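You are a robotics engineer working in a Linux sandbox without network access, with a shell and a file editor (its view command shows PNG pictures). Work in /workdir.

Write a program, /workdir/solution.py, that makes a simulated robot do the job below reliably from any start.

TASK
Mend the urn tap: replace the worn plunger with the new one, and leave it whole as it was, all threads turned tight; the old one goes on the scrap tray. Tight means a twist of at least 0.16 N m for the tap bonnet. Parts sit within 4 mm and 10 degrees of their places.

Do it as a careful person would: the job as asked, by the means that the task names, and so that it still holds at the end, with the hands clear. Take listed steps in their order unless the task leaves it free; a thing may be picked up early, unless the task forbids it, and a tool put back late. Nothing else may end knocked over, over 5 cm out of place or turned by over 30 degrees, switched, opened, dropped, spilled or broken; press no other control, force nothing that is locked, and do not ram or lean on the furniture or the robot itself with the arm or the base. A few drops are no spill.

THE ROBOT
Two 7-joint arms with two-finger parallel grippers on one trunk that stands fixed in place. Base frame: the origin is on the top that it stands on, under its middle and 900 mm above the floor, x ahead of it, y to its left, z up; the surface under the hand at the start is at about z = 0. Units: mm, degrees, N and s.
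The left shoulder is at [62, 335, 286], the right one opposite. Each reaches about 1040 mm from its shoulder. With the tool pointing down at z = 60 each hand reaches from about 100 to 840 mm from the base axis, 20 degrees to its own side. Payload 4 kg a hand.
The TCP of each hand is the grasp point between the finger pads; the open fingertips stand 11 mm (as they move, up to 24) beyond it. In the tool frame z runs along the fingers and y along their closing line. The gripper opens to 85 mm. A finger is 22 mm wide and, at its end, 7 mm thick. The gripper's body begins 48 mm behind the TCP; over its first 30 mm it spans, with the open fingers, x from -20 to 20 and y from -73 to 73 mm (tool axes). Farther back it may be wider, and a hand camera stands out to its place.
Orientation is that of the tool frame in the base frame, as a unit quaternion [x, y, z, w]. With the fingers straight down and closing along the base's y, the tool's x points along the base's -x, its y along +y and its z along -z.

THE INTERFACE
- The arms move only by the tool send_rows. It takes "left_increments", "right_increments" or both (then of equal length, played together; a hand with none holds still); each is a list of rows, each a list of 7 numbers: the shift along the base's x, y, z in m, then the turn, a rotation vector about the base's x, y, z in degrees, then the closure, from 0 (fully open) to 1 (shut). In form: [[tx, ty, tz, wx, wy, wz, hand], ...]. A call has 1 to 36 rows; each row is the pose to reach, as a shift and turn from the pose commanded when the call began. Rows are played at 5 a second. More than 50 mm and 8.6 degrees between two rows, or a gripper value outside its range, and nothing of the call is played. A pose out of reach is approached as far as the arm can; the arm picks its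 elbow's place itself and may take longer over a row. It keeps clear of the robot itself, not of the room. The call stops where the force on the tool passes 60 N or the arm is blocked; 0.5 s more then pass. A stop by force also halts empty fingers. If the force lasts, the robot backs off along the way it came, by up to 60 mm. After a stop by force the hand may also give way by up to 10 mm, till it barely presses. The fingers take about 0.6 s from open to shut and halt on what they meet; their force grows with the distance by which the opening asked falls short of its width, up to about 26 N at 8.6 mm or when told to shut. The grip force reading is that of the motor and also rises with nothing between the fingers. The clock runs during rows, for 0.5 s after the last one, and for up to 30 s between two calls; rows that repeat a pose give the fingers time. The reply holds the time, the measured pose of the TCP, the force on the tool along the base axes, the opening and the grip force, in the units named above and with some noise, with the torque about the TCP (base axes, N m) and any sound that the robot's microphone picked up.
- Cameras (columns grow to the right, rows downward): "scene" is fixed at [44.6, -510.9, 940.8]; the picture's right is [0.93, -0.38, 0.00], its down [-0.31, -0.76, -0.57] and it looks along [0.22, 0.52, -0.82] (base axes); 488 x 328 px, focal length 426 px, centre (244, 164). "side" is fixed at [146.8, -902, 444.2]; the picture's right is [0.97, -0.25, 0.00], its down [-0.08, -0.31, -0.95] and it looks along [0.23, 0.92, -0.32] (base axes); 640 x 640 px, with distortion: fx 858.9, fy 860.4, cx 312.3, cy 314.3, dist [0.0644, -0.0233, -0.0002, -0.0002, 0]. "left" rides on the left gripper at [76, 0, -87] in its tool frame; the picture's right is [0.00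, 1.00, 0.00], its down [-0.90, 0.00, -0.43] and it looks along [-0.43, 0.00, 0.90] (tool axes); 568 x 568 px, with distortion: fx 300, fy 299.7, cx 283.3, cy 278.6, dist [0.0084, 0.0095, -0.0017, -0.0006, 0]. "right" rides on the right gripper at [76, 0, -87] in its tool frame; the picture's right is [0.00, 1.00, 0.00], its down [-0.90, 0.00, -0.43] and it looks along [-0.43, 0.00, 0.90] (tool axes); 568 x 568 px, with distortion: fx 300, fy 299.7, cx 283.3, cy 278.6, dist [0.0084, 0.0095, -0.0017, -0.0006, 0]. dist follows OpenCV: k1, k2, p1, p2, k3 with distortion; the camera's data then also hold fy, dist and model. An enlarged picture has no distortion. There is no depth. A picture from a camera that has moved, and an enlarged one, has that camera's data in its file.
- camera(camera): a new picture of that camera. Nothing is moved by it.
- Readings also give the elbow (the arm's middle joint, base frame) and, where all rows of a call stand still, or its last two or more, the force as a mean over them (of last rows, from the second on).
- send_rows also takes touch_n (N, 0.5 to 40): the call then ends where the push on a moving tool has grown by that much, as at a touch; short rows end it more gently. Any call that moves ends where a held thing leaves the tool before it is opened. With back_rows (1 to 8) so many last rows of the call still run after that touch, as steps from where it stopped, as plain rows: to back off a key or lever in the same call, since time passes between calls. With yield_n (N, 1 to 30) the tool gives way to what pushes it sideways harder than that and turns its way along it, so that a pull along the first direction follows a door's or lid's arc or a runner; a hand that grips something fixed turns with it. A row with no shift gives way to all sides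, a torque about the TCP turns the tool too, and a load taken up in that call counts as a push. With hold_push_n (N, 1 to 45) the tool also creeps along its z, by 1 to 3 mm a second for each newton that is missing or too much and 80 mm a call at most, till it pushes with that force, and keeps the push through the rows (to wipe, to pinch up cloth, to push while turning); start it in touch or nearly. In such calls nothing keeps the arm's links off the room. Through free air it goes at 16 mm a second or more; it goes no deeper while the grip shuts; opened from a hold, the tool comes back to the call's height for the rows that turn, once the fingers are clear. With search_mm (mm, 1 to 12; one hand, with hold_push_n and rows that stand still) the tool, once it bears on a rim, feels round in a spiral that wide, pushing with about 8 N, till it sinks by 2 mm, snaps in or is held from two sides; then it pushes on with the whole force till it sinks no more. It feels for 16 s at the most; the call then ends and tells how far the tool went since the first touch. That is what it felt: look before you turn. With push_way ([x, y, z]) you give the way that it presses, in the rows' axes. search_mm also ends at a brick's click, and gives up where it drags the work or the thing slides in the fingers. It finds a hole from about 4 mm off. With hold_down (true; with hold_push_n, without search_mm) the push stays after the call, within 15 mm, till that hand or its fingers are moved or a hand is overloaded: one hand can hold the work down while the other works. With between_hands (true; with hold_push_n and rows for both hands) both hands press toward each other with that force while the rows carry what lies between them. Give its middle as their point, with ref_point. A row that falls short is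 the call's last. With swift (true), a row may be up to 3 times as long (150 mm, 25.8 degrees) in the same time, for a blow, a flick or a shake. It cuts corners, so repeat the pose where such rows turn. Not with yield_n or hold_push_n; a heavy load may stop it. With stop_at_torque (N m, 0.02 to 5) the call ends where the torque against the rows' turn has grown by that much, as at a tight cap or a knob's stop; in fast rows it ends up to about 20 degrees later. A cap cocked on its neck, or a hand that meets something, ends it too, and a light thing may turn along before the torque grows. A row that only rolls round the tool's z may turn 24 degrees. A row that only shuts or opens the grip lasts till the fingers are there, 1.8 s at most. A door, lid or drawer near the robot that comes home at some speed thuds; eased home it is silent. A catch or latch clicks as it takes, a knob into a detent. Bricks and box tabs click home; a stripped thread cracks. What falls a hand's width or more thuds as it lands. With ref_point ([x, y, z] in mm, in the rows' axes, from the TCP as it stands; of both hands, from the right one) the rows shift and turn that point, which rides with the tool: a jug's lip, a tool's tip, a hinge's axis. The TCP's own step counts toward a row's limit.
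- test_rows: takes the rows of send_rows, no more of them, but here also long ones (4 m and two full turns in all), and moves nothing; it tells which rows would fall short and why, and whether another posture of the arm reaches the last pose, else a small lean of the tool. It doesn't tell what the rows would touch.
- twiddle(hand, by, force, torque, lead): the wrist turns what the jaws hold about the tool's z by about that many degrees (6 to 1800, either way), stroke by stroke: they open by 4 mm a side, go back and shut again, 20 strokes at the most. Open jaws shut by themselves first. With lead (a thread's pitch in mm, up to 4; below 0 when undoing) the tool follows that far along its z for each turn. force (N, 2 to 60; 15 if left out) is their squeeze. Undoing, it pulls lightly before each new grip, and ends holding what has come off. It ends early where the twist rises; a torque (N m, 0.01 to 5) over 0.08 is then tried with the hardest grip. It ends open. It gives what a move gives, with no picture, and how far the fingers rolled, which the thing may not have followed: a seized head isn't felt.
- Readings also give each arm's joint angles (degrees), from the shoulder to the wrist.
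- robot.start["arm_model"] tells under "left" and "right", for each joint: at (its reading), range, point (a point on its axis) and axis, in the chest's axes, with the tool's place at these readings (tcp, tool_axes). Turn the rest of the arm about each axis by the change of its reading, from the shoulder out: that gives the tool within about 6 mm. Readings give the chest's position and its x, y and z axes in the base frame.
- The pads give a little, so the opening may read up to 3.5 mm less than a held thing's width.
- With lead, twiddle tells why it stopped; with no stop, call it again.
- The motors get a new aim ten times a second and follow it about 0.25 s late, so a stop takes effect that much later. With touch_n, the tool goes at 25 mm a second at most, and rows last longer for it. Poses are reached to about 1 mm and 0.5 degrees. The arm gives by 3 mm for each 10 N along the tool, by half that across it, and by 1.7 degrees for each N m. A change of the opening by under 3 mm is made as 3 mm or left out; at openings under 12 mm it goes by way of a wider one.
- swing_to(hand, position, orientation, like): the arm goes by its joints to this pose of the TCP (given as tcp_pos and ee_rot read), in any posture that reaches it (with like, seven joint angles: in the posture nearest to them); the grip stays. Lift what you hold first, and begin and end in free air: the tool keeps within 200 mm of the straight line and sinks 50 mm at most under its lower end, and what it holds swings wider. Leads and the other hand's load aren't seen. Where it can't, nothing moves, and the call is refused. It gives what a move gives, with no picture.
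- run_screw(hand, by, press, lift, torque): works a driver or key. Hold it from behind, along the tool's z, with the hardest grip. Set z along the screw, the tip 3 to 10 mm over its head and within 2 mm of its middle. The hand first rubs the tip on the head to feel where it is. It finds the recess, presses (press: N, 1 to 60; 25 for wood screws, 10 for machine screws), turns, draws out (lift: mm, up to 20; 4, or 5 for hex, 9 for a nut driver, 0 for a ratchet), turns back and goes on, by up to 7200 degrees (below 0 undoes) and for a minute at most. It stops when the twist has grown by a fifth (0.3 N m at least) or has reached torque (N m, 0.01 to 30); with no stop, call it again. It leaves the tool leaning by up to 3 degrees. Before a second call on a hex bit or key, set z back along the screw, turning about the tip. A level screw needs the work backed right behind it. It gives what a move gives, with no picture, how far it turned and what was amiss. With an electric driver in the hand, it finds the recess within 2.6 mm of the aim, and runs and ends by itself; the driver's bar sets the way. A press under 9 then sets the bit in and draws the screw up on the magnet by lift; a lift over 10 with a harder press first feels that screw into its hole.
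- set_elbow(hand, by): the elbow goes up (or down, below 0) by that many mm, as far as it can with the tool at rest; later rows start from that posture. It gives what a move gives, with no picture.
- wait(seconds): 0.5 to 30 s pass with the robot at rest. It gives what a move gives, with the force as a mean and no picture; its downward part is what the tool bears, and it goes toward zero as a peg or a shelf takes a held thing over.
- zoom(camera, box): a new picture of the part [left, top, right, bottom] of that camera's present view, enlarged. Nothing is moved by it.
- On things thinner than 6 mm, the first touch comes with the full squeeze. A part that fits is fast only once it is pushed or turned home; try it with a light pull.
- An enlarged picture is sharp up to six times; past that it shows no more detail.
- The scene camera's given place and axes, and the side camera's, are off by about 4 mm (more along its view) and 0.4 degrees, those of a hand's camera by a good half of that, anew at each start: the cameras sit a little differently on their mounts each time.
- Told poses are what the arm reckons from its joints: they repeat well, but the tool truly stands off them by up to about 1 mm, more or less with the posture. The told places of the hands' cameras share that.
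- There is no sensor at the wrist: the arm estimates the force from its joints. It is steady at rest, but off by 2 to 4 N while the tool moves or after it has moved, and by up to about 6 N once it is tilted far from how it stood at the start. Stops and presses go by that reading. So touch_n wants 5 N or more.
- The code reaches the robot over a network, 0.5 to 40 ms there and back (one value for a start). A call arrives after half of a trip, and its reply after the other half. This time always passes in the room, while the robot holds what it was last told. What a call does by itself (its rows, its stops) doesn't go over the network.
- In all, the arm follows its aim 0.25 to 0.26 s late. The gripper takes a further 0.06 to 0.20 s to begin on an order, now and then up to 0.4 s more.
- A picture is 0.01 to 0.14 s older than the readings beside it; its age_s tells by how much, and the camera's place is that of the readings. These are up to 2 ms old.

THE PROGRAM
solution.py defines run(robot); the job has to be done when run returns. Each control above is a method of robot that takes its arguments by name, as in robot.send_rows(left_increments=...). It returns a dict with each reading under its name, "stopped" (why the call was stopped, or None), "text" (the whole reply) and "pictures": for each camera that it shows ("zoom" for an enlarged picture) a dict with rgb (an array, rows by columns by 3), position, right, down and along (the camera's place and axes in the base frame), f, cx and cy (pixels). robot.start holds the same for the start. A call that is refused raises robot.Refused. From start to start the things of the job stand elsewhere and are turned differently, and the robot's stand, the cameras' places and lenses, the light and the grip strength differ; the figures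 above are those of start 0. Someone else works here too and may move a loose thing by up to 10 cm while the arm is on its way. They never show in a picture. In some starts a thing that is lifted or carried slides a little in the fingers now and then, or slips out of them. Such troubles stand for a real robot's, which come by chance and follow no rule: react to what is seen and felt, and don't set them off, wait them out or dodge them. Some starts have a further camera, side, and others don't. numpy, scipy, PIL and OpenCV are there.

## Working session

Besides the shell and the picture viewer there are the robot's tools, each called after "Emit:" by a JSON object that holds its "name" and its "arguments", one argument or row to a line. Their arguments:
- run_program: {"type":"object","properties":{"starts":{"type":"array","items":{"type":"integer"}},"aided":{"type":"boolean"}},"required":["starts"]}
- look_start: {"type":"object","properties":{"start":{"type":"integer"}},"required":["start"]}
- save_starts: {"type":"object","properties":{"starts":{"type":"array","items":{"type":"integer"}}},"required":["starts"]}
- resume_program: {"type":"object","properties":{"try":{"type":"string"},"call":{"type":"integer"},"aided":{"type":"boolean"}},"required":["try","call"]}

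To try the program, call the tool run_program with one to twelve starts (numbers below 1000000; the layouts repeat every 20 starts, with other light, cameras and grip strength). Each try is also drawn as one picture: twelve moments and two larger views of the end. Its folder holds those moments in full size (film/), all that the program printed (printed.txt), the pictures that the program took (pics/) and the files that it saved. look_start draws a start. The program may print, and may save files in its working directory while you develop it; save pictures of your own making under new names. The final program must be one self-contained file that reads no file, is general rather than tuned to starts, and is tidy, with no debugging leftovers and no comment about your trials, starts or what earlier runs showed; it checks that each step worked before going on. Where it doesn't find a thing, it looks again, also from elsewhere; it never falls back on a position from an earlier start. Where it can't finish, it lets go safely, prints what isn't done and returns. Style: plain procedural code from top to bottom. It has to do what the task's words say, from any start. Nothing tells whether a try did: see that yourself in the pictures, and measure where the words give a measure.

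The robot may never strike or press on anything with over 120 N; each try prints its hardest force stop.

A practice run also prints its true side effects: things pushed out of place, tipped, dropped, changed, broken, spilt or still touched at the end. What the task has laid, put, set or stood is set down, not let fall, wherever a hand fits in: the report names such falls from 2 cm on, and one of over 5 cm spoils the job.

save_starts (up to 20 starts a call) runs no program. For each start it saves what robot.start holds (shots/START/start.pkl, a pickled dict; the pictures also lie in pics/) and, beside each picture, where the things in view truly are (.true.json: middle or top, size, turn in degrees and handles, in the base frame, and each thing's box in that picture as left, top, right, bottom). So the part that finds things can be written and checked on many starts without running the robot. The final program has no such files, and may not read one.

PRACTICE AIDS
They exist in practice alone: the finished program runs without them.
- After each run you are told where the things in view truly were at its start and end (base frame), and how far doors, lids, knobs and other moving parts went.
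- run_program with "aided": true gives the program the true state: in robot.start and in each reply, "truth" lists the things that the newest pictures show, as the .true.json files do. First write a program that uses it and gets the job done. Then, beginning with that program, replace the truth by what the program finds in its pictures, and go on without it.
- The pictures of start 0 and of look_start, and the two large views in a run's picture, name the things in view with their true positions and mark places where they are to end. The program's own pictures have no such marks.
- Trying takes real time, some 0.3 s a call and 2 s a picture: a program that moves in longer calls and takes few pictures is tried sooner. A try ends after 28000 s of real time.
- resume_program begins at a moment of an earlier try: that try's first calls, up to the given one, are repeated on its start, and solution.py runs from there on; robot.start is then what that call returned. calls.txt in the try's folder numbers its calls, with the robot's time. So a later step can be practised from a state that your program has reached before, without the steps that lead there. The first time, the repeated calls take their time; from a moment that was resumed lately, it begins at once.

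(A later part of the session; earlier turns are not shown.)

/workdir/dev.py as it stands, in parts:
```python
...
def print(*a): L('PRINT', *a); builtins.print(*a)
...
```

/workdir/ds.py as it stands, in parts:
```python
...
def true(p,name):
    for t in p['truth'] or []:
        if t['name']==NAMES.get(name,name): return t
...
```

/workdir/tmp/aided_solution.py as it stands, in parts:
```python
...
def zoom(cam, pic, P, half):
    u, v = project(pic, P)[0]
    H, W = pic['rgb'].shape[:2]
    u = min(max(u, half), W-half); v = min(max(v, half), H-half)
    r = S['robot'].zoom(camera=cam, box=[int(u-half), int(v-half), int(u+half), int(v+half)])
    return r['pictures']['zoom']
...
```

View /workdir/runs/046_start500/film.png

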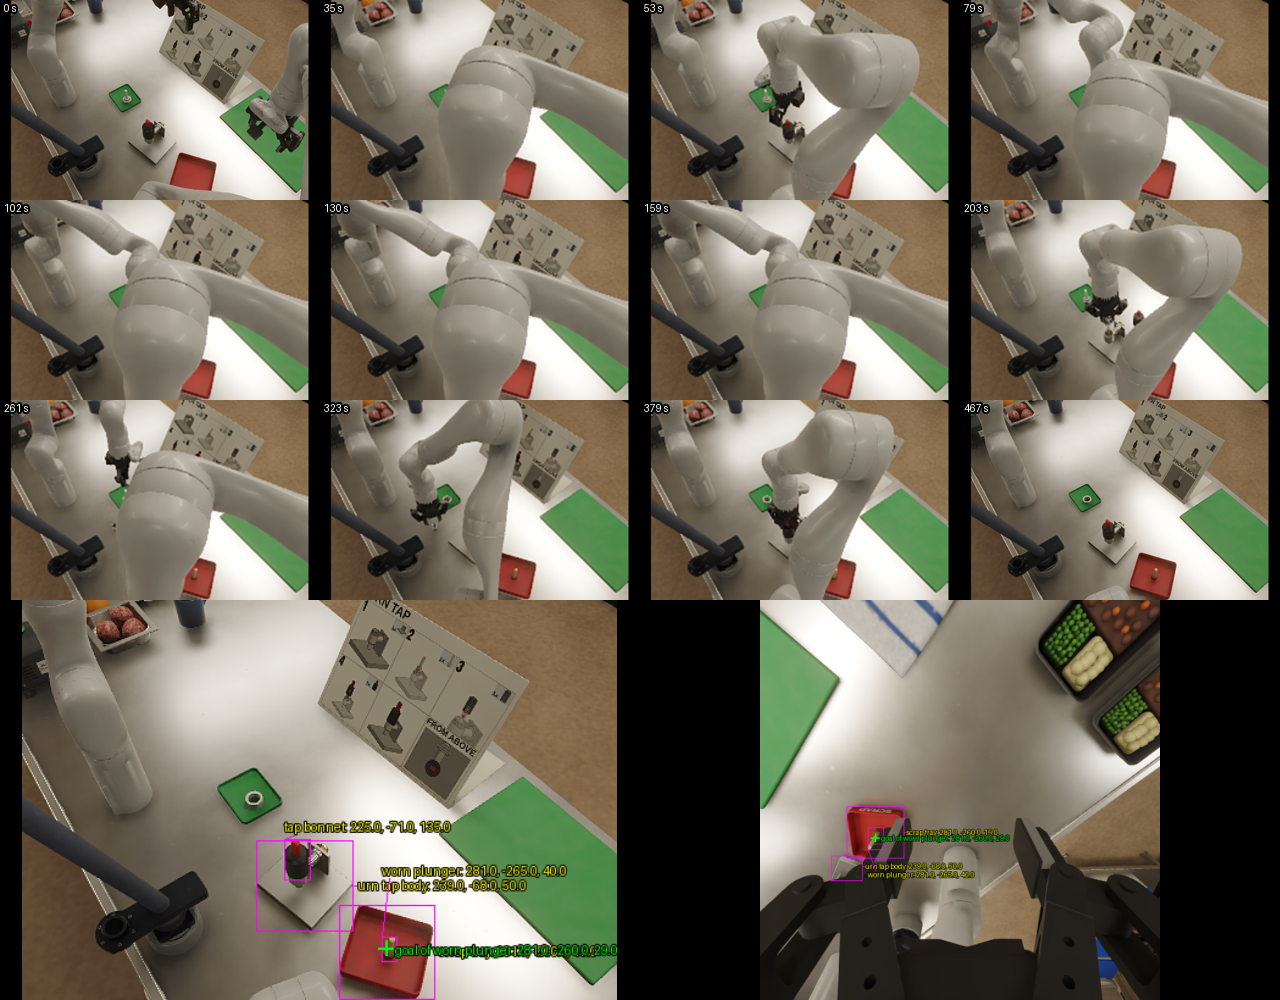

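Emit:
{"name": "run_program", "arguments": {
  "starts": [510,511,512,513,514,515,516,517,518,519],
  "aided": false
}}

```text
start 510: the program ran to its end; ended at 444 s after 280 calls; force stops 0; side effects: none; picture: runs/047_start510/film.png
truly, at the start (base frame, mm): urn tap body middle [205.0, 79.0, 50.0], turned -19.0 degrees; new plunger middle [236.0, 223.0, 40.0], turned -81.0 degrees; tap bonnet middle [200.0, 65.0, 135.0], turned -19.0 degrees; scrap tray middle [264.0, -175.0, 15.0], turned -162.0 degrees; urn tap leaflet middle [486.0, 209.0, 133.0], turned -104.0 degrees; spares tray middle [233.0, 242.0, 9.0], turned -81.0 degrees; chopping board middle [550.0, -270.0, 7.0], turned 90.0 degrees
truly, at the end (base frame, mm): urn tap body middle [205.0, 79.0, 50.0], turned -19.0 degrees; new plunger middle [200.0, 64.0, 102.0], turned -81.0 degrees; tap bonnet middle [200.0, 65.0, 135.0], turned -19.0 degrees; worn plunger middle [263.0, -177.0, 40.0], turned -34.0 degrees; scrap tray middle [264.0, -175.0, 15.0], turned -162.0 degrees; tea towel middle [449.0, -630.0, 3.0], its own corners [[561.0, -721.0, 1.0], [562.0, -714.0, 3.0], [553.0, -716.0, 5.0], [551.0, -719.0, 6.0]], 26% lying open

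start 511: the program ran to its end; ended at 470 s after 285 calls; force stops 0; side effects: none; picture: runs/047_start511/film.png
truly, at the start (base frame, mm): urn tap body middle [290.0, 116.0, 50.0], turned -138.0 degrees; new plunger middle [203.0, 306.0, 40.0], turned -110.0 degrees; tap bonnet middle [280.0, 127.0, 135.0], turned -138.0 degrees; scrap tray middle [149.0, -88.0, 15.0], turned 173.0 degrees; urn tap leaflet middle [550.0, 265.0, 133.0], turned -101.0 degrees; chopping board middle [550.0, -220.0, 7.0], turned 90.0 degrees; spares tray middle [209.0, 324.0, 9.0], turned -110.0 degrees
truly, at the end (base frame, mm): urn tap body middle [290.0, 116.0, 50.0], turned -138.0 degrees; new plunger middle [280.0, 127.0, 102.0], turned -125.0 degrees; tap bonnet middle [280.0, 127.0, 135.0], turned -134.0 degrees; worn plunger middle [146.0, -90.0, 40.0], turned -122.0 degrees; scrap tray middle [149.0, -88.0, 15.0], turned 173.0 degrees; tea towel middle [449.0, -580.0, 3.0], its own corners [[561.0, -670.0, 1.0], [562.0, -664.0, 3.0], [554.0, -665.0, 5.0], [551.0, -668.0, 6.0]], 26% lying open
truly, parts that move: label drawer slides from 0 (shut) to 240 (open) mm: 0 at the start, 0 to 0 on the way, 0 at the end; scoop drawer slides from 0 (shut) to 240 (open) mm: 0 at the start, 0 to 0 on the way, 0 at the end

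start 512: the program ran to its end; ended at 473 s after 286 calls; force stops 0; side effects: none; picture: runs/047_start512/film.png
truly, at the start (base frame, mm): urn tap body middle [252.0, -16.0, 50.0], turned -149.0 degrees; new plunger middle [207.0, 190.0, 40.0], turned -114.0 degrees; tap bonnet middle [244.0, -3.0, 135.0], turned -149.0 degrees; scrap tray middle [208.0, -215.0, 15.0], turned -58.0 degrees; urn tap leaflet middle [513.0, 203.0, 133.0], turned -89.0 degrees; spares tray middle [215.0, 209.0, 9.0], turned -114.0 degrees; chopping board middle [600.0, -320.0, 7.0], turned 90.0 degrees
truly, at the end (base frame, mm): urn tap body middle [252.0, -16.0, 50.0], turned -149.0 degrees; new plunger middle [244.0, -3.0, 102.0], turned -129.0 degrees; tap bonnet middle [244.0, -3.0, 135.0], turned -147.0 degrees; worn plunger middle [212.0, -220.0, 40.0], turned -164.0 degrees; scrap tray middle [208.0, -215.0, 15.0], turned -58.0 degrees; tea towel middle [499.0, -680.0, 3.0], its own corners [[611.0, -770.0, 1.0], [612.0, -764.0, 3.0], [604.0, -765.0, 5.0], [601.0, -768.0, 6.0]], 26% lying open
truly, parts that move: label drawer slides from 0 (shut) to 240 (open) mm: 0 at the start, 0 to 0 on the way, 0 at the end; scoop drawer slides from 0 (shut) to 240 (open) mm: 0 at the start, 0 to 0 on the way, 0 at the end

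start 513: the program ran to its end; ended at 454 s after 280 calls; force stops 0; side effects: none; picture: runs/047_start513/film.png
truly, at the start (base frame, mm): urn tap body middle [296.0, 64.0, 50.0], turned -90.0 degrees; new plunger middle [269.0, 247.0, 40.0], turned -97.0 degrees; tap bonnet middle [281.0, 64.0, 135.0], turned -90.0 degrees; scrap tray middle [255.0, -161.0, 15.0], turned -115.0 degrees; urn tap leaflet middle [592.0, 245.0, 133.0], turned -101.0 degrees; spares tray middle [272.0, 267.0, 9.0], turned -97.0 degrees
truly, at the end (base frame, mm): urn tap body middle [295.0, 64.0, 50.0], turned -90.0 degrees; new plunger middle [281.0, 64.0, 102.0], turned -111.0 degrees; tap bonnet middle [280.0, 64.0, 135.0], turned -89.0 degrees; worn plunger middle [256.0, -160.0, 40.0], turned -104.0 degrees; scrap tray middle [255.0, -160.0, 15.0], turned -115.0 degrees
truly, parts that move: label drawer slides from 0 (shut) to 240 (open) mm: 0 at the start, 0 to 0 on the way, 0 at the end; scoop drawer slides from 0 (shut) to 240 (open) mm: 0 at the start, 0 to 0 on the way, 0 at the end

start 514: the program ran to its end; ended at 457 s after 280 calls; force stops 0; side effects: none; picture: runs/047_start514/film.png
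truly, at the start (base frame, mm): urn tap body middle [177.0, 130.0, 50.0], turned -43.0 degrees; new plunger middle [219.0, 321.0, 40.0], turned -80.0 degrees; tap bonnet middle [166.0, 119.0, 135.0], turned -43.0 degrees; scrap tray middle [230.0, -158.0, 15.0], turned -152.0 degrees; urn tap leaflet middle [499.0, 281.0, 133.0], turned -96.0 degrees; spares tray middle [215.0, 341.0, 9.0], turned -80.0 degrees; chopping board middle [550.0, -220.0, 7.0], turned 90.0 degrees
truly, at the end (base frame, mm): urn tap body middle [176.0, 130.0, 50.0], turned -45.0 degrees; new plunger middle [166.0, 120.0, 102.0], turned -82.0 degrees; tap spring middle [167.0, 120.0, 105.0], turned -61.0 degrees; tap bonnet middle [166.0, 119.0, 135.0], turned -40.0 degrees; worn plunger middle [231.0, -156.0, 40.0], turned -59.0 degrees; scrap tray middle [230.0, -158.0, 15.0], turned -152.0 degrees; tea towel middle [449.0, -580.0, 3.0], its own corners [[561.0, -670.0, 1.0], [562.0, -664.0, 3.0], [554.0, -665.0, 5.0], [551.0, -668.0, 6.0]], 26% lying open
truly, parts that move: label drawer slides from 0 (shut) to 240 (open) mm: 0 at the start, 0 to 0 on the way, 0 at the end; scoop drawer slides from 0 (shut) to 240 (open) mm: 0 at the start, 0 to 0 on the way, 0 at the end

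start 515: the program ran to its end; ended at 1067 s after 599 calls; force stops 0; side effects: none; picture: runs/047_start515/film.png
truly, at the start (base frame, mm): urn tap body middle [300.0, -80.0, 50.0], turned -81.0 degrees; new plunger middle [235.0, 134.0, 40.0], turned -98.0 degrees; tap bonnet middle [285.0, -82.0, 135.0], turned -81.0 degrees; scrap tray middle [292.0, -319.0, 15.0], turned -38.0 degrees; urn tap leaflet middle [568.0, 78.0, 133.0], turned -83.0 degrees; chopping board middle [600.0, -370.0, 7.0], turned 90.0 degrees; spares tray middle [238.0, 153.0, 9.0], turned -98.0 degrees
truly, at the end (base frame, mm): urn tap body middle [300.0, -80.0, 50.0], turned -81.0 degrees; new plunger middle [285.0, -82.0, 102.0], turned -123.0 degrees; tap spring middle [286.0, -81.0, 105.0], turned 149.0 degrees; tap bonnet middle [285.0, -82.0, 135.0], turned 100.0 degrees; worn plunger middle [293.0, -324.0, 40.0], turned -126.0 degrees; scrap tray middle [292.0, -319.0, 15.0], turned -38.0 degrees
truly, parts that move: label drawer slides from 0 (shut) to 240 (open) mm: 0 at the start, 0 to 0 on the way, 0 at the end; scoop drawer slides from 0 (shut) to 240 (open) mm: 0 at the start, 0 to 0 on the way, 0 at the end
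Trying again: the spring is no longer in the fingers
Trying again: the spring is no longer in the fingers
Trying again: the spring is no longer in the fingers
Trying again: the bonnet is no longer in the fingers
Trying again: the bonnet has not stayed in its place

start 516: the program ran to its end; ended at 440 s after 277 calls; force stops 0; side effects: none; picture: runs/047_start516/film.png
truly, at the start (base frame, mm): urn tap body middle [222.0, 27.0, 50.0], turned -122.0 degrees; new plunger middle [324.0, 179.0, 40.0], turned -93.0 degrees; tap bonnet middle [209.0, 35.0, 135.0], turned -122.0 degrees; scrap tray middle [367.0, -218.0, 15.0], turned 62.0 degrees; urn tap leaflet middle [531.0, 200.0, 133.0], turned -87.0 degrees; spares tray middle [325.0, 199.0, 9.0], turned -93.0 degrees
truly, at the end (base frame, mm): urn tap body middle [222.0, 27.0, 50.0], turned -122.0 degrees; new plunger middle [209.0, 35.0, 102.0], turned -78.0 degrees; tap bonnet middle [209.0, 35.0, 135.0], turned -121.0 degrees; worn plunger middle [368.0, -218.0, 40.0], turned 177.0 degrees; scrap tray middle [367.0, -218.0, 15.0], turned 62.0 degrees
truly, parts that move: label drawer slides from 0 (shut) to 240 (open) mm: 0 at the start, 0 to 0 on the way, 0 at the end; scoop drawer slides from 0 (shut) to 240 (open) mm: 0 at the start, 0 to 0 on the way, 0 at the end

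start 517: the program ran to its end; ended at 438 s after 276 calls; force stops 0; side effects: none; picture: runs/047_start517/film.png
truly, at the start (base frame, mm): urn tap body middle [220.0, 13.0, 50.0], turned -106.0 degrees; new plunger middle [305.0, 214.0, 40.0], turned -115.0 degrees; tap bonnet middle [206.0, 17.0, 135.0], turned -106.0 degrees; scrap tray middle [294.0, -209.0, 15.0], turned -131.0 degrees; urn tap leaflet middle [611.0, 238.0, 133.0], turned -85.0 degrees; spares tray middle [313.0, 233.0, 9.0], turned -115.0 degrees
truly, at the end (base frame, mm): urn tap body middle [220.0, 13.0, 50.0], turned -106.0 degrees; new plunger middle [205.0, 17.0, 102.0], turned -99.0 degrees; tap bonnet middle [205.0, 17.0, 135.0], turned -105.0 degrees; worn plunger middle [294.0, -214.0, 40.0], turned -151.0 degrees; scrap tray middle [294.0, -209.0, 15.0], turned -131.0 degrees
truly, parts that move: label drawer slides from 0 (shut) to 240 (open) mm: 0 at the start, 0 to 0 on the way, 0 at the end; scoop drawer slides from 0 (shut) to 240 (open) mm: 0 at the start, 0 to 0 on the way, 0 at the end

start 518: the program ran to its end; ended at 471 s after 289 calls; force stops 0; side effects: none; picture: runs/047_start518/film.png
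truly, at the start (base frame, mm): urn tap body middle [248.0, 31.0, 50.0], turned -80.0 degrees; new plunger middle [237.0, 190.0, 40.0], turned -82.0 degrees; tap bonnet middle [234.0, 28.0, 135.0], turned -80.0 degrees; scrap tray middle [140.0, -166.0, 15.0], turned -118.0 degrees; urn tap leaflet middle [514.0, 141.0, 133.0], turned -105.0 degrees; chopping board middle [550.0, -320.0, 7.0], turned 90.0 degrees; spares tray middle [234.0, 210.0, 9.0], turned -82.0 degrees
truly, at the end (base frame, mm): urn tap body middle [248.0, 31.0, 50.0], turned -80.0 degrees; new plunger middle [234.0, 28.0, 102.0], turned -97.0 degrees; tap spring middle [235.0, 28.0, 105.0], turned -81.0 degrees; tap bonnet middle [234.0, 28.0, 135.0], turned -80.0 degrees; worn plunger middle [137.0, -169.0, 40.0], turned -79.0 degrees; scrap tray middle [140.0, -166.0, 15.0], turned -118.0 degrees; tea towel middle [449.0, -680.0, 3.0], its own corners [[561.0, -770.0, 1.0], [562.0, -764.0, 3.0], [554.0, -765.0, 5.0], [551.0, -768.0, 6.0]], 26% lying open
truly, parts that move: scoop drawer slides from 0 (shut) to 240 (open) mm: 0 at the start, 0 to 0 on the way, 0 at the end

start 519: the program ran to its end; ended at 445 s after 276 calls; force stops 0; side effects: none; picture: runs/047_start519/film.png
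truly, at the start (base frame, mm): urn tap body middle [183.0, 3.0, 50.0], turned -119.0 degrees; new plunger middle [322.0, 159.0, 40.0], turned -97.0 degrees; tap bonnet middle [170.0, 11.0, 135.0], turned -119.0 degrees; scrap tray middle [333.0, -275.0, 15.0], turned -106.0 degrees; spares tray middle [324.0, 179.0, 9.0], turned -97.0 degrees; urn tap leaflet middle [661.0, 112.0, 133.0], turned -93.0 degrees
truly, at the end (base frame, mm): urn tap body middle [183.0, 3.0, 50.0], turned -119.0 degrees; new plunger middle [170.0, 10.0, 102.0], turned -83.0 degrees; tap bonnet middle [170.0, 11.0, 135.0], turned -120.0 degrees; worn plunger middle [329.0, -274.0, 40.0], turned 180.0 degrees; scrap tray middle [333.0, -275.0, 15.0], turned -106.0 degrees
truly, parts that move: label drawer slides from 0 (shut) to 240 (open) mm: 0 at the start, 0 to 0 on the way, 0 at the end; scoop drawer slides from 0 (shut) to 240 (open) mm: 0 at the start, 0 to 0 on the way, 0 at the end
```

```bash
cd /workdir; cat runs/047_start515/printed.txt; ls runs/047_start515/film; ls runs/047_start515/pics | wc -l; ls runs/047_start515/pics | head -30; grep -n "twiddle\|swing_to" runs/047_start515/calls.txt; ls shots | head -3; python3 - <<'E'
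import json,glob
f=sorted(glob.glob('/workdir/shots/*/pics/*scene.true.json'))[0]
print(f); print(open(f).read()[:1800])
E
```

```text
Trying again: the spring is no longer in the fingers
Trying again: the spring is no longer in the fingers
Trying again: the spring is no longer in the fingers
Trying again: the bonnet is no longer in the fingers
Trying again: the bonnet has not stayed in its place
00_0s.png
01_40s.png
02_76s.png
03_117s.png
04_168s.png
05_241s.png
06_373s.png
07_516s.png
08_686s.png
09_805s.png
10_951s.png
11_1067s.png
186
000_left.json
000_left.png
000_right.json
000_right.png
000_scene.json
000_scene.png
000_side.json
000_side.png
013_left.json
013_left.png
016_zoom.json
016_zoom.png
018_zoom.json
018_zoom.png
024_zoom.json
024_zoom.png
027_zoom.json
027_zoom.png
032_zoom.json
032_zoom.png
037_zoom.json
037_zoom.png
044_zoom.json
044_zoom.png
048_zoom.json
048_zoom.png
051_zoom.json
051_zoom.png
056_zoom.json
056_zoom.png
3:3 8.4 s swing_to
7:7 22.9 s swing_to
208:208 315.6 s swing_to
268:268 441.8 s swing_to
331:331 577.3 s swing_to
375:375 662.1 s swing_to
417:417 729.1 s swing_to
464:464 814.4 s swing_to
534:534 943.3 s swing_to
594:594 1060.4 s twiddle
0
1
10
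/workdir/shots/0/pics/000_scene.true.json
{"time_s": 0.0, "things": [{"name": "urn tap body", "centre": [239.0, -68.0, 50.0], "size": [140.0, 120.0, 100.0], "yaw": -77.0, "tilt": 0, "foot_top_z": [0.0, 100.0], "box": [214, 184, 288, 253]}, {"name": "new plunger", "centre": [267.0, 158.0, 40.0], "size": [23.0, 23.0, 72.0], "yaw": -91.0, "tilt": 0, "foot_top_z": [4.0, 76.0], "box": [223, 129, 232, 148]}, {"name": "tap bonnet", "centre": [225.0, -71.0, 135.0], "size": [42.0, 42.0, 90.0], "yaw": -77.0, "tilt": 0, "foot_top_z": [90.0, 180.0], "box": [236, 181, 255, 213]}, {"name": "scrap tray", "centre": [281.0, -260.0, 15.0], "size": [130.0, 140.0, 30.0], "yaw": 36.0, "tilt": 0, "foot_top_z": [0.0, 30.0], "box": [262, 242, 342, 289]}, {"name": "urn tap leaflet", "centre": [662.0, 120.0, 133.0], "size": [420.0, 193.0, 265.0], "yaw": -85.0, "tilt": 0, "foot_top_z": [0.0, 265.0], "box": [294, 17, 465, 182]}, {"name": "chopping board", "centre": [650.0, -320.0, 7.0], "size": [380.0, 250.0, 13.0], "yaw": 90.0, "tilt": 0, "foot_top_z": [0.0, 13.0], "box": [366, 179, 488, 254]}, {"name": "spares tray", "centre": [267.0, 178.0, 9.0], "size": [120.0, 100.0, 18.0], "yaw": -91.0, "tilt": 0, "foot_top_z": [0.0, 18.0], "box": [202, 120, 249, 163]}]}
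```

View /workdir/runs/047_start515/film.png

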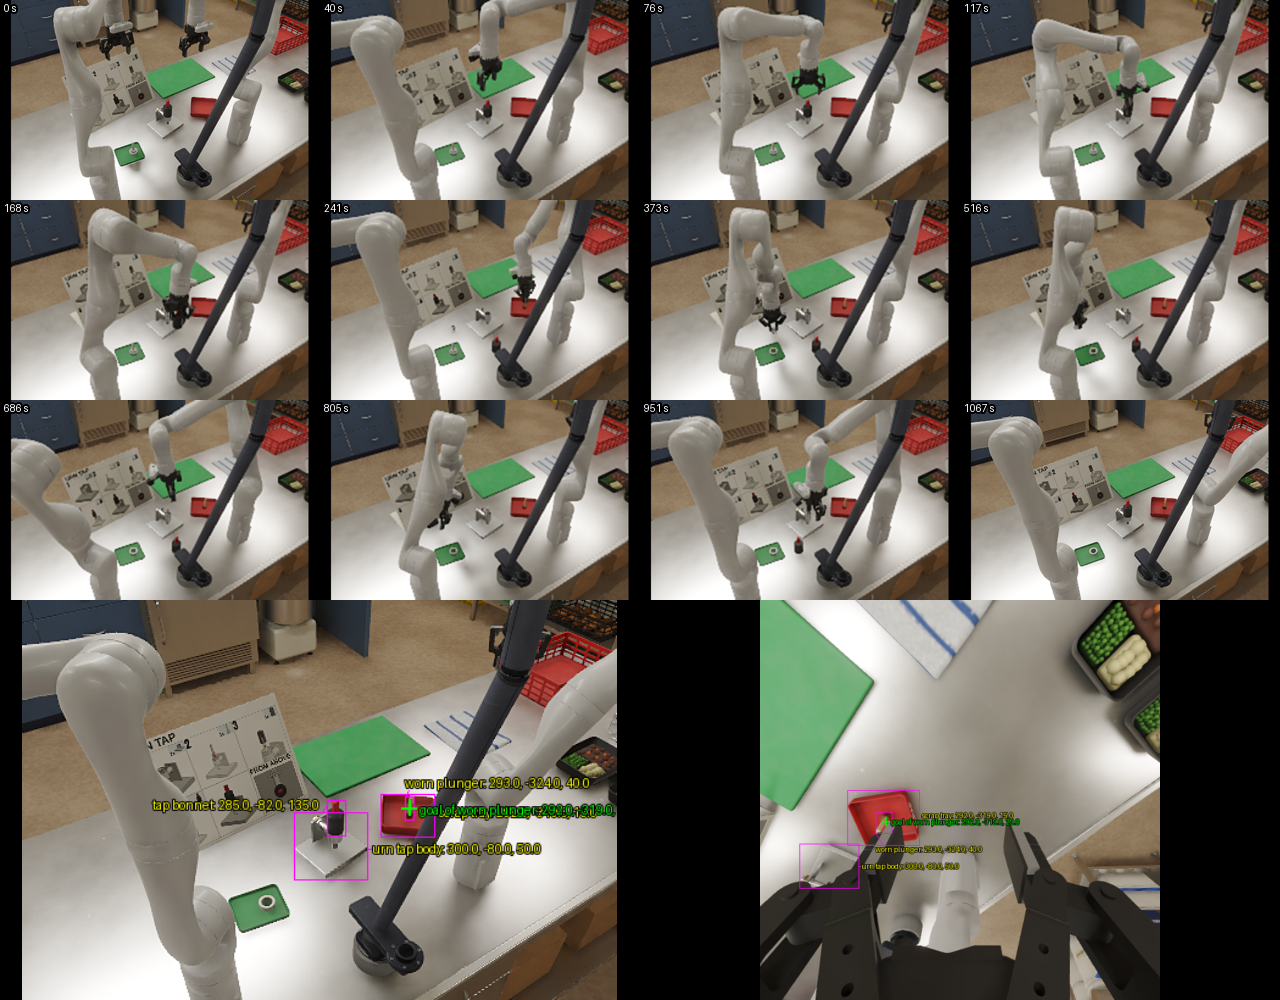

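```bash
cd /workdir && ls runs/047_start515/pics/*.png | sed 's/.*\///' | tr '\n' ' '; python3 - <<'E'
import glob,cv2,numpy as np
fs=sorted(glob.glob('/workdir/runs/047_start515/pics/*zoom.png'))
sel=fs[2:13]+fs[-9:]
ims=[]
for f in sel:
    im=cv2.resize(cv2.imread(f),(300,300),interpolation=cv2.INTER_AREA)
    cv2.putText(im,f.split('/')[-1][:3],(4,20),0,0.7,(0,255,255),2); ims.append(im)
cv2.imwrite('/workdir/tmp/b515.png',np.vstack([np.hstack(ims[i:i+5]) for i in range(0,20,5)]))
E
```

```text
000_left.png 000_right.png 000_scene.png 000_side.png 013_left.png 016_zoom.png 018_zoom.png 024_zoom.png 027_zoom.png 032_zoom.png 037_zoom.png 044_zoom.png 048_zoom.png 051_zoom.png 056_zoom.png 060_zoom.png 062_left.png 065_zoom.png 070_zoom.png 124_zoom.png 131_zoom.png 136_zoom.png 154_zoom.png 161_zoom.png 173_zoom.png 175_right.png 182_zoom.png 184_right.png 191_zoom.png 194_zoom.png 204_zoom.png 207_zoom.png 211_zoom.png 223_zoom.png 230_zoom.png 246_zoom.png 249_zoom.png 252_zoom.png 255_right.png 259_right.png 262_right.png 270_zoom.png 288_zoom.png 298_zoom.png 312_zoom.png 315_zoom.png 318_zoom.png 321_right.png 324_right.png 328_right.png 337_zoom.png 355_zoom.png 365_zoom.png 380_zoom.png 383_zoom.png 386_zoom.png 389_right.png 392_right.png 395_right.png 402_zoom.png 420_zoom.png 429_zoom.png 439_zoom.png 446_zoom.png 450_zoom.png 455_zoom.png 470_zoom.png 473_zoom.png 476_zoom.png 479_right.png 482_right.png 485_right.png 493_zoom.png 505_zoom.png 512_zoom.png 519_zoom.png 522_zoom.png 525_zoom.png 528_left.png 531_left.png 534_left.png 541_zoom.png 553_zoom.png 559_zoom.png 567_zoom.png 579_zoom.png 585_zoom.png 593_zoom.png 598_zoom.png 608_zoom.png 610_zoom.png 614_zoom.png 654_zoom.png 
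```

View /workdir/tmp/b515.png

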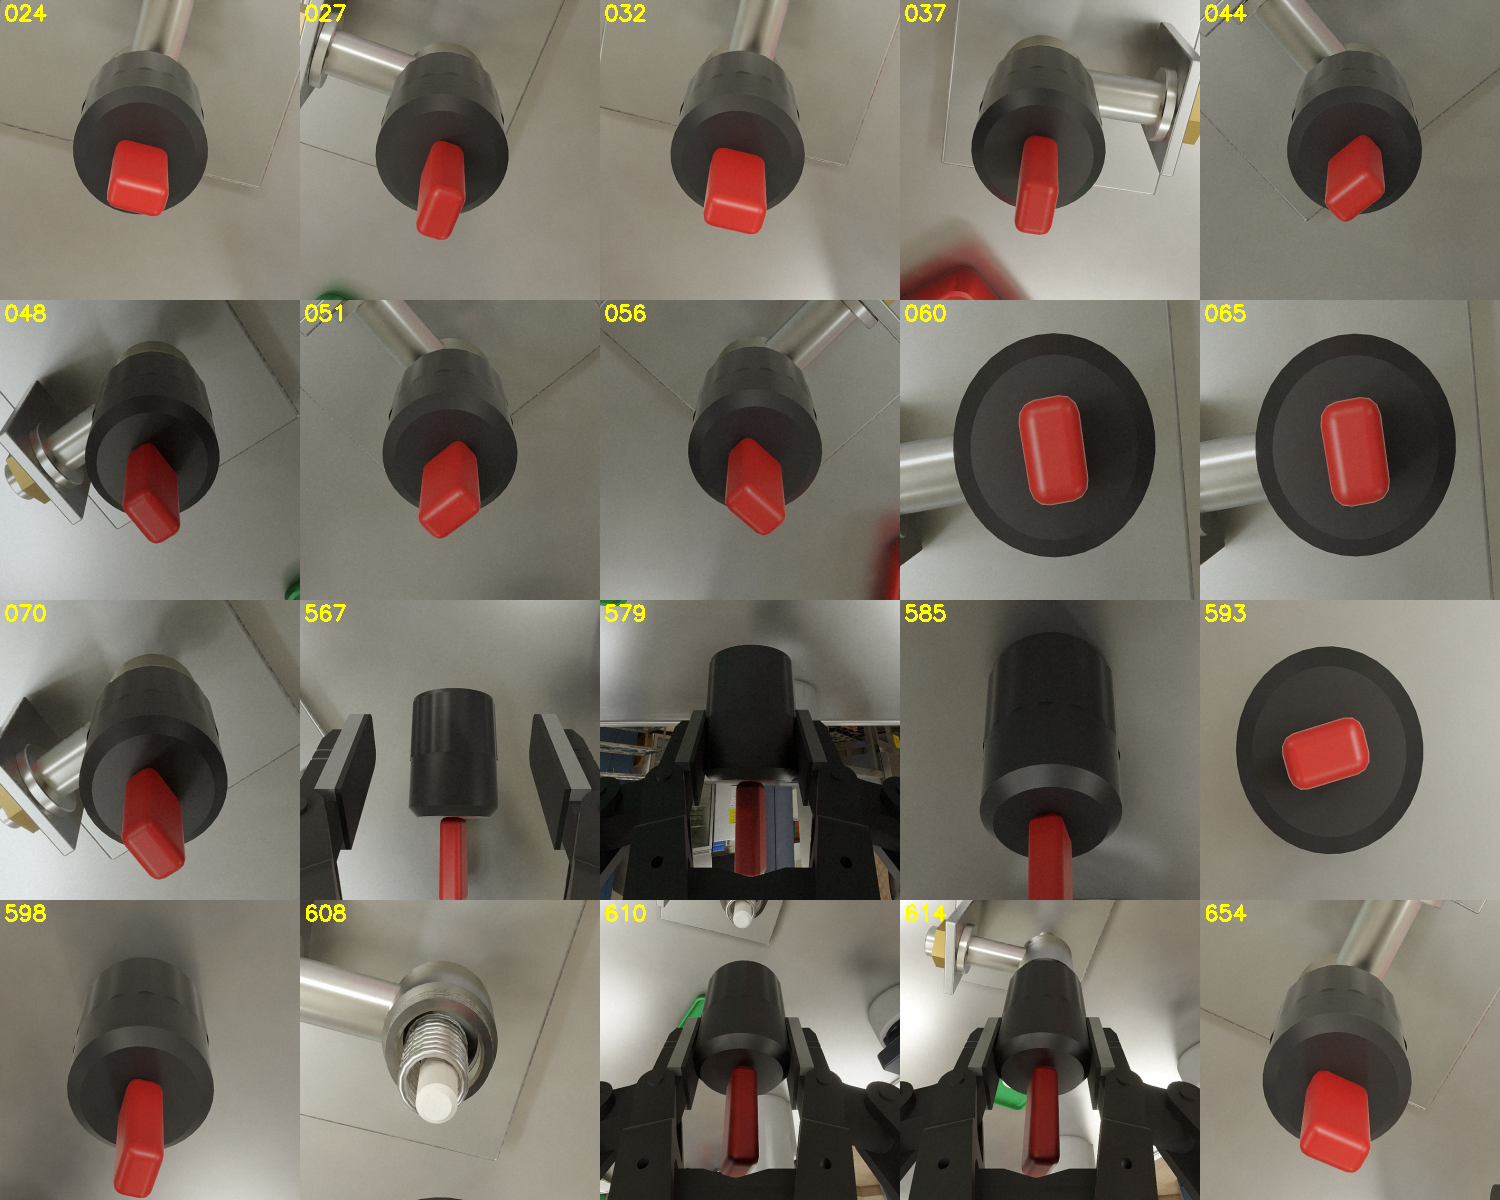

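```bash
cd /workdir && python3 - <<'E'
import glob,cv2,numpy as np
ims=[]
for d in sorted(glob.glob('/workdir/runs/04[67]_*')):
    fs=sorted(glob.glob(d+'/pics/*zoom.png'))
    im=cv2.resize(cv2.imread(fs[-4]),(260,260),interpolation=cv2.INTER_AREA)
    cv2.putText(im,d[-3:],(4,20),0,0.7,(0,255,255),2); ims.append(im)
cv2.imwrite('/workdir/tmp/springs.png',np.vstack([np.hstack(ims[i:i+5]) for i in range(0,20,5)]))
E
for d in runs/04[67]_*; do cmp -s $d/solution.py solution.py && echo -n "same " || echo -n "DIFF "; done; echo; grep -l Stopped runs/04[67]_*/printed.txt; grep -c twiddle runs/04[67]_*/calls.txt | cut -d: -f2 | tr '\n' ' '
```

```text
same same same same same same same same same same same same same same same same same same same same 
1 1 1 1 1 1 1 1 1 1 1 1 1 1 1 1 1 1 1 1 
```

View /workdir/tmp/springs.png

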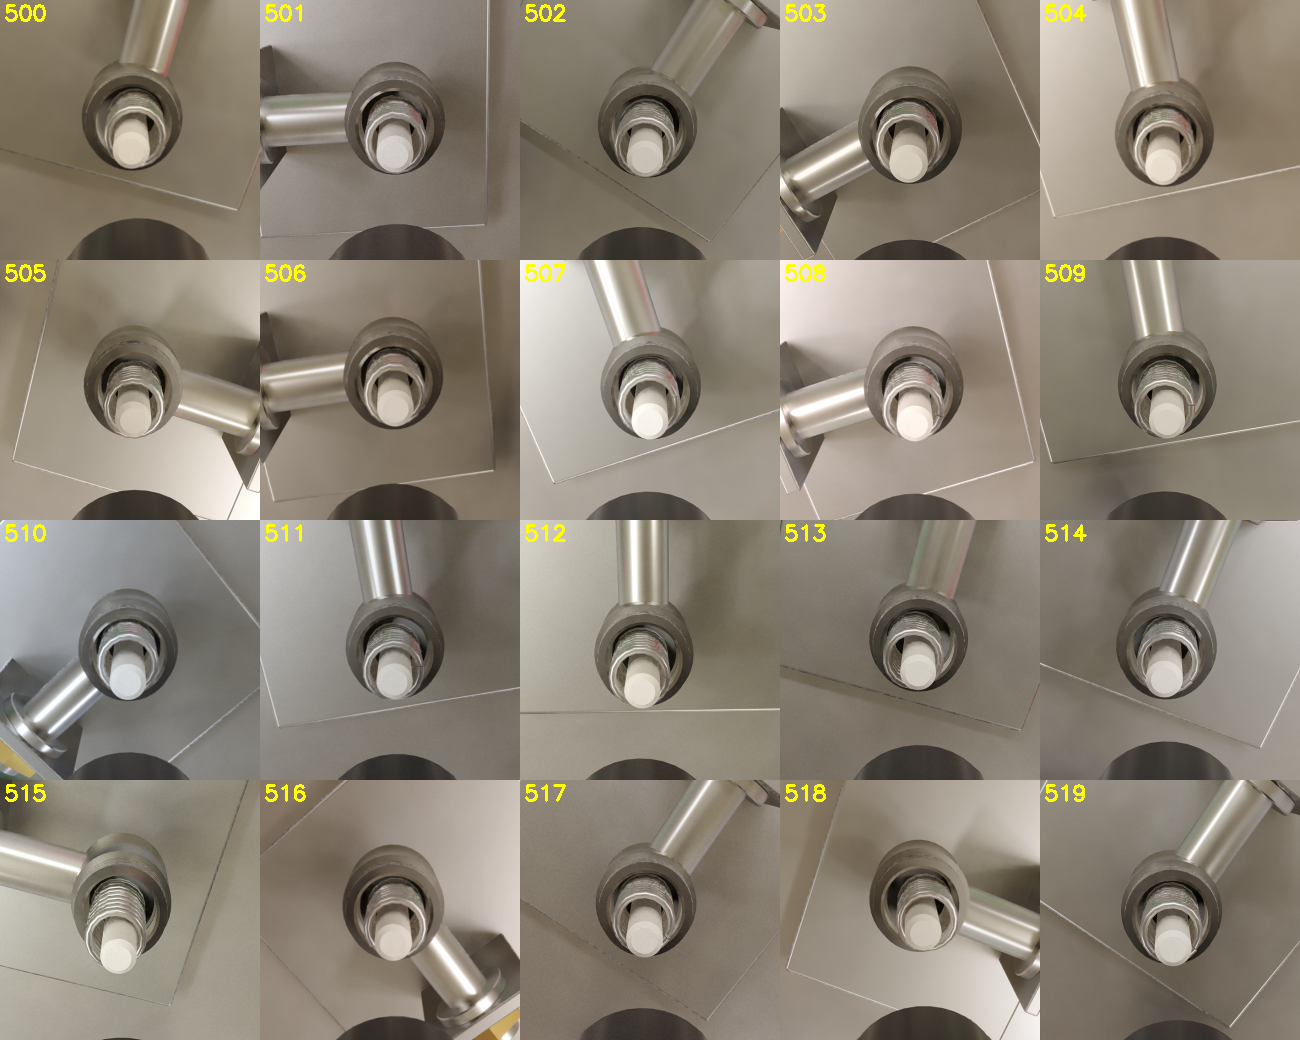

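Emit:
{"name": "run_program", "arguments": {
  "starts": [2600,2703,2806,2909,3010,3112,3214,3315,3417,3518],
  "aided": false
}}

```text
start 2600: the program ran to its end; ended at 468 s after 291 calls; force stops 0; side effects: none; picture: runs/048_start2600/film.png
truly, at the start (base frame, mm): urn tap body middle [239.0, -68.0, 50.0], turned -77.0 degrees; new plunger middle [267.0, 158.0, 40.0], turned -91.0 degrees; tap bonnet middle [224.0, -71.0, 135.0], turned -77.0 degrees; scrap tray middle [281.0, -260.0, 15.0], turned 36.0 degrees; urn tap leaflet middle [662.0, 120.0, 133.0], turned -85.0 degrees; spares tray middle [267.0, 178.0, 9.0], turned -91.0 degrees
truly, at the end (base frame, mm): urn tap body middle [239.0, -68.0, 50.0], turned -77.0 degrees; new plunger middle [224.0, -71.0, 102.0], turned -120.0 degrees; tap bonnet middle [224.0, -71.0, 135.0], turned -76.0 degrees; worn plunger middle [277.0, -266.0, 40.0], turned -77.0 degrees; scrap tray middle [281.0, -260.0, 15.0], turned 36.0 degrees

start 2703: the program ran to its end; ended at 440 s after 277 calls; force stops 0; side effects: none; picture: runs/048_start2703/film.png
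truly, at the start (base frame, mm): urn tap body middle [332.0, 26.0, 50.0], turned -27.0 degrees; new plunger middle [303.0, 257.0, 40.0], turned -65.0 degrees; tap bonnet middle [326.0, 13.0, 135.0], turned -27.0 degrees; scrap tray middle [223.0, -196.0, 15.0], turned 78.0 degrees; urn tap leaflet middle [626.0, 151.0, 133.0], turned -89.0 degrees; spares tray middle [294.0, 275.0, 9.0], turned -65.0 degrees
truly, at the end (base frame, mm): urn tap body middle [332.0, 26.0, 50.0], turned -27.0 degrees; new plunger middle [326.0, 13.0, 102.0], turned -95.0 degrees; tap bonnet middle [326.0, 13.0, 135.0], turned -28.0 degrees; worn plunger middle [222.0, -201.0, 40.0], turned -57.0 degrees; scrap tray middle [223.0, -196.0, 15.0], turned 78.0 degrees
truly, parts that move: label drawer slides from 0 (shut) to 240 (open) mm: 0 at the start, 0 to 0 on the way, 0 at the end

start 2806: the program ran to its end; ended at 464 s after 280 calls; force stops 0; side effects: none; picture: runs/048_start2806/film.png
truly, at the start (base frame, mm): urn tap body middle [175.0, -22.0, 50.0], turned -59.0 degrees; new plunger middle [300.0, 195.0, 40.0], turned -95.0 degrees; tap bonnet middle [162.0, -30.0, 135.0], turned -59.0 degrees; scrap tray middle [234.0, -255.0, 15.0], turned -16.0 degrees; urn tap leaflet middle [582.0, 156.0, 133.0], turned -108.0 degrees; spares tray middle [302.0, 215.0, 9.0], turned -95.0 degrees; chopping board middle [600.0, -320.0, 7.0], turned 90.0 degrees
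truly, at the end (base frame, mm): urn tap body middle [174.0, -22.0, 50.0], turned -59.0 degrees; new plunger middle [162.0, -30.0, 102.0], turned -140.0 degrees; tap bonnet middle [162.0, -30.0, 135.0], turned -61.0 degrees; worn plunger middle [228.0, -257.0, 40.0], turned -58.0 degrees; scrap tray middle [234.0, -255.0, 15.0], turned -16.0 degrees; tea towel middle [499.0, -680.0, 3.0], its own corners [[611.0, -771.0, 1.0], [612.0, -764.0, 3.0], [603.0, -766.0, 5.0], [601.0, -769.0, 6.0]], 26% lying open

start 2909: the program ran to its end; ended at 454 s after 281 calls; force stops 0; side effects: none; picture: runs/048_start2909/film.png
truly, at the start (base frame, mm): urn tap body middle [174.0, 18.0, 50.0], turned -58.0 degrees; new plunger middle [216.0, 253.0, 40.0], turned -107.0 degrees; tap bonnet middle [161.0, 11.0, 135.0], turned -58.0 degrees; scrap tray middle [199.0, -196.0, 15.0], turned 148.0 degrees; urn tap leaflet middle [512.0, 221.0, 133.0], turned -81.0 degrees; spares tray middle [222.0, 272.0, 9.0], turned -107.0 degrees
truly, at the end (base frame, mm): urn tap body middle [174.0, 18.0, 50.0], turned -58.0 degrees; new plunger middle [161.0, 10.0, 102.0], turned -108.0 degrees; tap bonnet middle [161.0, 10.0, 135.0], turned -59.0 degrees; worn plunger middle [195.0, -197.0, 40.0], turned -58.0 degrees; scrap tray middle [199.0, -196.0, 15.0], turned 148.0 degrees; tea towel middle [449.0, -630.0, 3.0], its own corners [[561.0, -721.0, 1.0], [562.0, -714.0, 3.0], [553.0, -716.0, 5.0], [551.0, -719.0, 6.0]], 26% lying open
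truly, parts that move: label drawer slides from 0 (shut) to 240 (open) mm: 0 at the start, 0 to 0 on the way, 0 at the end; scoop drawer slides from 0 (shut) to 240 (open) mm: 0 at the start, 0 to 0 on the way, 0 at the end

start 3010: the program ran to its end; ended at 501 s after 309 calls; force stops 0; side effects: none; picture: runs/048_start3010/film.png
truly, at the start (base frame, mm): urn tap body middle [204.0, 79.0, 50.0], turned -19.0 degrees; new plunger middle [236.0, 223.0, 40.0], turned -81.0 degrees; tap bonnet middle [200.0, 65.0, 135.0], turned -19.0 degrees; scrap tray middle [264.0, -175.0, 15.0], turned -162.0 degrees; urn tap leaflet middle [486.0, 209.0, 133.0], turned -104.0 degrees; spares tray middle [233.0, 242.0, 9.0], turned -81.0 degrees; chopping board middle [550.0, -270.0, 7.0], turned 90.0 degrees
truly, at the end (base frame, mm): urn tap body middle [205.0, 79.0, 50.0], turned -19.0 degrees; new plunger middle [200.0, 64.0, 102.0], turned -81.0 degrees; tap spring middle [200.0, 65.0, 105.0], turned 57.0 degrees; tap bonnet middle [200.0, 65.0, 135.0], turned -18.0 degrees; worn plunger middle [263.0, -178.0, 40.0], turned -35.0 degrees; scrap tray middle [264.0, -175.0, 15.0], turned -162.0 degrees; tea towel middle [449.0, -630.0, 3.0], its own corners [[561.0, -720.0, 1.0], [562.0, -714.0, 3.0], [554.0, -715.0, 5.0], [551.0, -718.0, 6.0]], 26% lying open
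Trying again: the spring is not where it was

start 3112: the program ran to its end; ended at 518 s after 310 calls; force stops 0; side effects: none; picture: runs/048_start3112/film.png
truly, at the start (base frame, mm): urn tap body middle [252.0, -16.0, 50.0], turned -149.0 degrees; new plunger middle [207.0, 190.0, 40.0], turned -114.0 degrees; tap bonnet middle [244.0, -3.0, 135.0], turned -149.0 degrees; scrap tray middle [208.0, -215.0, 15.0], turned -58.0 degrees; urn tap leaflet middle [513.0, 203.0, 133.0], turned -89.0 degrees; chopping board middle [600.0, -320.0, 7.0], turned 90.0 degrees; spares tray middle [215.0, 209.0, 9.0], turned -114.0 degrees
truly, at the end (base frame, mm): urn tap body middle [252.0, -16.0, 50.0], turned -149.0 degrees; new plunger middle [244.0, -3.0, 102.0], turned -129.0 degrees; tap bonnet middle [244.0, -3.0, 135.0], turned -145.0 degrees; worn plunger middle [207.0, -216.0, 40.0], turned -164.0 degrees; scrap tray middle [208.0, -215.0, 15.0], turned -58.0 degrees; tea towel middle [499.0, -680.0, 3.0], its own corners [[611.0, -770.0, 1.0], [612.0, -764.0, 3.0], [604.0, -765.0, 5.0], [601.0, -768.0, 6.0]], 26% lying open
Trying again: the spring is not where it was

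start 3214: the program ran to its end; ended at 458 s after 285 calls; force stops 0; side effects: none; picture: runs/048_start3214/film.png
truly, at the start (base frame, mm): urn tap body middle [177.0, 130.0, 50.0], turned -43.0 degrees; new plunger middle [219.0, 321.0, 40.0], turned -80.0 degrees; tap bonnet middle [166.0, 119.0, 135.0], turned -43.0 degrees; scrap tray middle [230.0, -158.0, 15.0], turned -152.0 degrees; urn tap leaflet middle [499.0, 281.0, 133.0], turned -96.0 degrees; chopping board middle [550.0, -220.0, 7.0], turned 90.0 degrees; spares tray middle [215.0, 341.0, 9.0], turned -80.0 degrees
truly, at the end (base frame, mm): urn tap body middle [177.0, 130.0, 50.0], turned -43.0 degrees; new plunger middle [166.0, 119.0, 102.0], turned -80.0 degrees; tap spring middle [167.0, 121.0, 105.0], turned 16.0 degrees; tap bonnet middle [166.0, 119.0, 135.0], turned -42.0 degrees; worn plunger middle [231.0, -164.0, 40.0], turned -58.0 degrees; scrap tray middle [230.0, -158.0, 15.0], turned -152.0 degrees; tea towel middle [449.0, -580.0, 3.0], its own corners [[561.0, -670.0, 1.0], [562.0, -664.0, 3.0], [554.0, -665.0, 5.0], [551.0, -668.0, 6.0]], 26% lying open
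truly, parts that move: label drawer slides from 0 (shut) to 240 (open) mm: 0 at the start, 0 to 0 on the way, 0 at the end; scoop drawer slides from 0 (shut) to 240 (open) mm: 0 at the start, 0 to 0 on the way, 0 at the end

start 3315: the program ran to its end; ended at 491 s after 307 calls; force stops 0; side effects: none; picture: runs/048_start3315/film.png
truly, at the start (base frame, mm): urn tap body middle [300.0, -80.0, 50.0], turned -81.0 degrees; new plunger middle [235.0, 134.0, 40.0], turned -98.0 degrees; tap bonnet middle [285.0, -82.0, 135.0], turned -81.0 degrees; scrap tray middle [292.0, -319.0, 15.0], turned -38.0 degrees; urn tap leaflet middle [568.0, 78.0, 133.0], turned -83.0 degrees; chopping board middle [600.0, -370.0, 7.0], turned 90.0 degrees; spares tray middle [238.0, 153.0, 9.0], turned -98.0 degrees
truly, at the end (base frame, mm): urn tap body middle [300.0, -80.0, 50.0], turned -81.0 degrees; new plunger middle [285.0, -82.0, 102.0], turned -128.0 degrees; tap bonnet middle [285.0, -82.0, 135.0], turned -80.0 degrees; worn plunger middle [293.0, -324.0, 40.0], turned -125.0 degrees; scrap tray middle [292.0, -319.0, 15.0], turned -38.0 degrees
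truly, parts that move: label drawer slides from 0 (shut) to 240 (open) mm: 0 at the start, 0 to 0 on the way, 0 at the end; scoop drawer slides from 0 (shut) to 240 (open) mm: 0 at the start, 0 to 0 on the way, 0 at the end
Trying again: the spring is not where it was

start 3417: the program ran to its end; ended at 440 s after 276 calls; force stops 0; side effects: none; picture: runs/048_start3417/film.png
truly, at the start (base frame, mm): urn tap body middle [220.0, 13.0, 50.0], turned -106.0 degrees; new plunger middle [305.0, 214.0, 40.0], turned -115.0 degrees; tap bonnet middle [206.0, 17.0, 135.0], turned -106.0 degrees; scrap tray middle [294.0, -209.0, 15.0], turned -131.0 degrees; urn tap leaflet middle [611.0, 238.0, 133.0], turned -85.0 degrees; spares tray middle [313.0, 233.0, 9.0], turned -115.0 degrees; chopping board middle [650.0, -320.0, 7.0], turned 90.0 degrees
truly, at the end (base frame, mm): urn tap body middle [220.0, 13.0, 50.0], turned -106.0 degrees; new plunger middle [206.0, 17.0, 102.0], turned -100.0 degrees; tap bonnet middle [206.0, 17.0, 135.0], turned -106.0 degrees; worn plunger middle [293.0, -213.0, 40.0], turned -151.0 degrees; scrap tray middle [294.0, -209.0, 15.0], turned -131.0 degrees
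truly, parts that move: label drawer slides from 0 (shut) to 240 (open) mm: 0 at the start, 0 to 0 on the way, 0 at the end

start 3518: the program ran to its end; ended at 479 s after 289 calls; force stops 0; side effects: none; picture: runs/048_start3518/film.png
truly, at the start (base frame, mm): urn tap body middle [248.0, 30.0, 50.0], turned -80.0 degrees; new plunger middle [237.0, 190.0, 40.0], turned -82.0 degrees; tap bonnet middle [234.0, 28.0, 135.0], turned -80.0 degrees; scrap tray middle [140.0, -166.0, 15.0], turned -118.0 degrees; urn tap leaflet middle [514.0, 141.0, 133.0], turned -105.0 degrees; spares tray middle [234.0, 210.0, 9.0], turned -82.0 degrees
truly, at the end (base frame, mm): urn tap body middle [248.0, 30.0, 50.0], turned -80.0 degrees; new plunger middle [234.0, 28.0, 102.0], turned -97.0 degrees; tap bonnet middle [234.0, 28.0, 135.0], turned -80.0 degrees; worn plunger middle [135.0, -169.0, 40.0], turned -79.0 degrees; scrap tray middle [140.0, -166.0, 15.0], turned -118.0 degrees; tea towel middle [449.0, -680.0, 3.0], its own corners [[561.0, -771.0, 1.0], [562.0, -764.0, 3.0], [553.0, -766.0, 5.0], [551.0, -769.0, 6.0]], 26% lying open
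truly, parts that move: label drawer slides from 0 (shut) to 240 (open) mm: 0 at the start, 0 to 0 on the way, 0 at the end
```

```bash
cd /workdir; python3 - <<'E'
import glob,cv2,numpy as np
def tile(f,t):
    im=cv2.resize(cv2.imread(f),(200,200),interpolation=cv2.INTER_AREA)
    cv2.putText(im,t,(4,18),0,0.55,(0,255,255),2); return im
rows=[]
for s in (3010,3112,3315):
    fs=sorted(glob.glob('/workdir/runs/048_start%d/pics/*zoom.png'%s))
    sel=fs[-17:-10]
    rows.append(np.hstack([tile(f,'%d %s'%(s,f.split('/')[-1][:3])) for f in sel]))
ds=sorted(glob.glob('/workdir/runs/048_*'))
ims=[tile(sorted(glob.glob(d+'/pics/*zoom.png'))[-4],d[-4:]) for d in ds]+[np.zeros((200,200,3),np.uint8)]*4
rows+= [np.hstack(ims[:7]),np.hstack(ims[7:14])]
cv2.imwrite('/workdir/tmp/m048.png',np.vstack(rows))
E
for d in runs/048_*; do cmp -s $d/solution.py solution.py && echo -n "same " || echo -n "DIFF "; done; echo; grep -l Stopped runs/048_*/printed.txt; cmp core.py solution.py && echo clean
```

```text
same same same same same same same same same same 
clean
```

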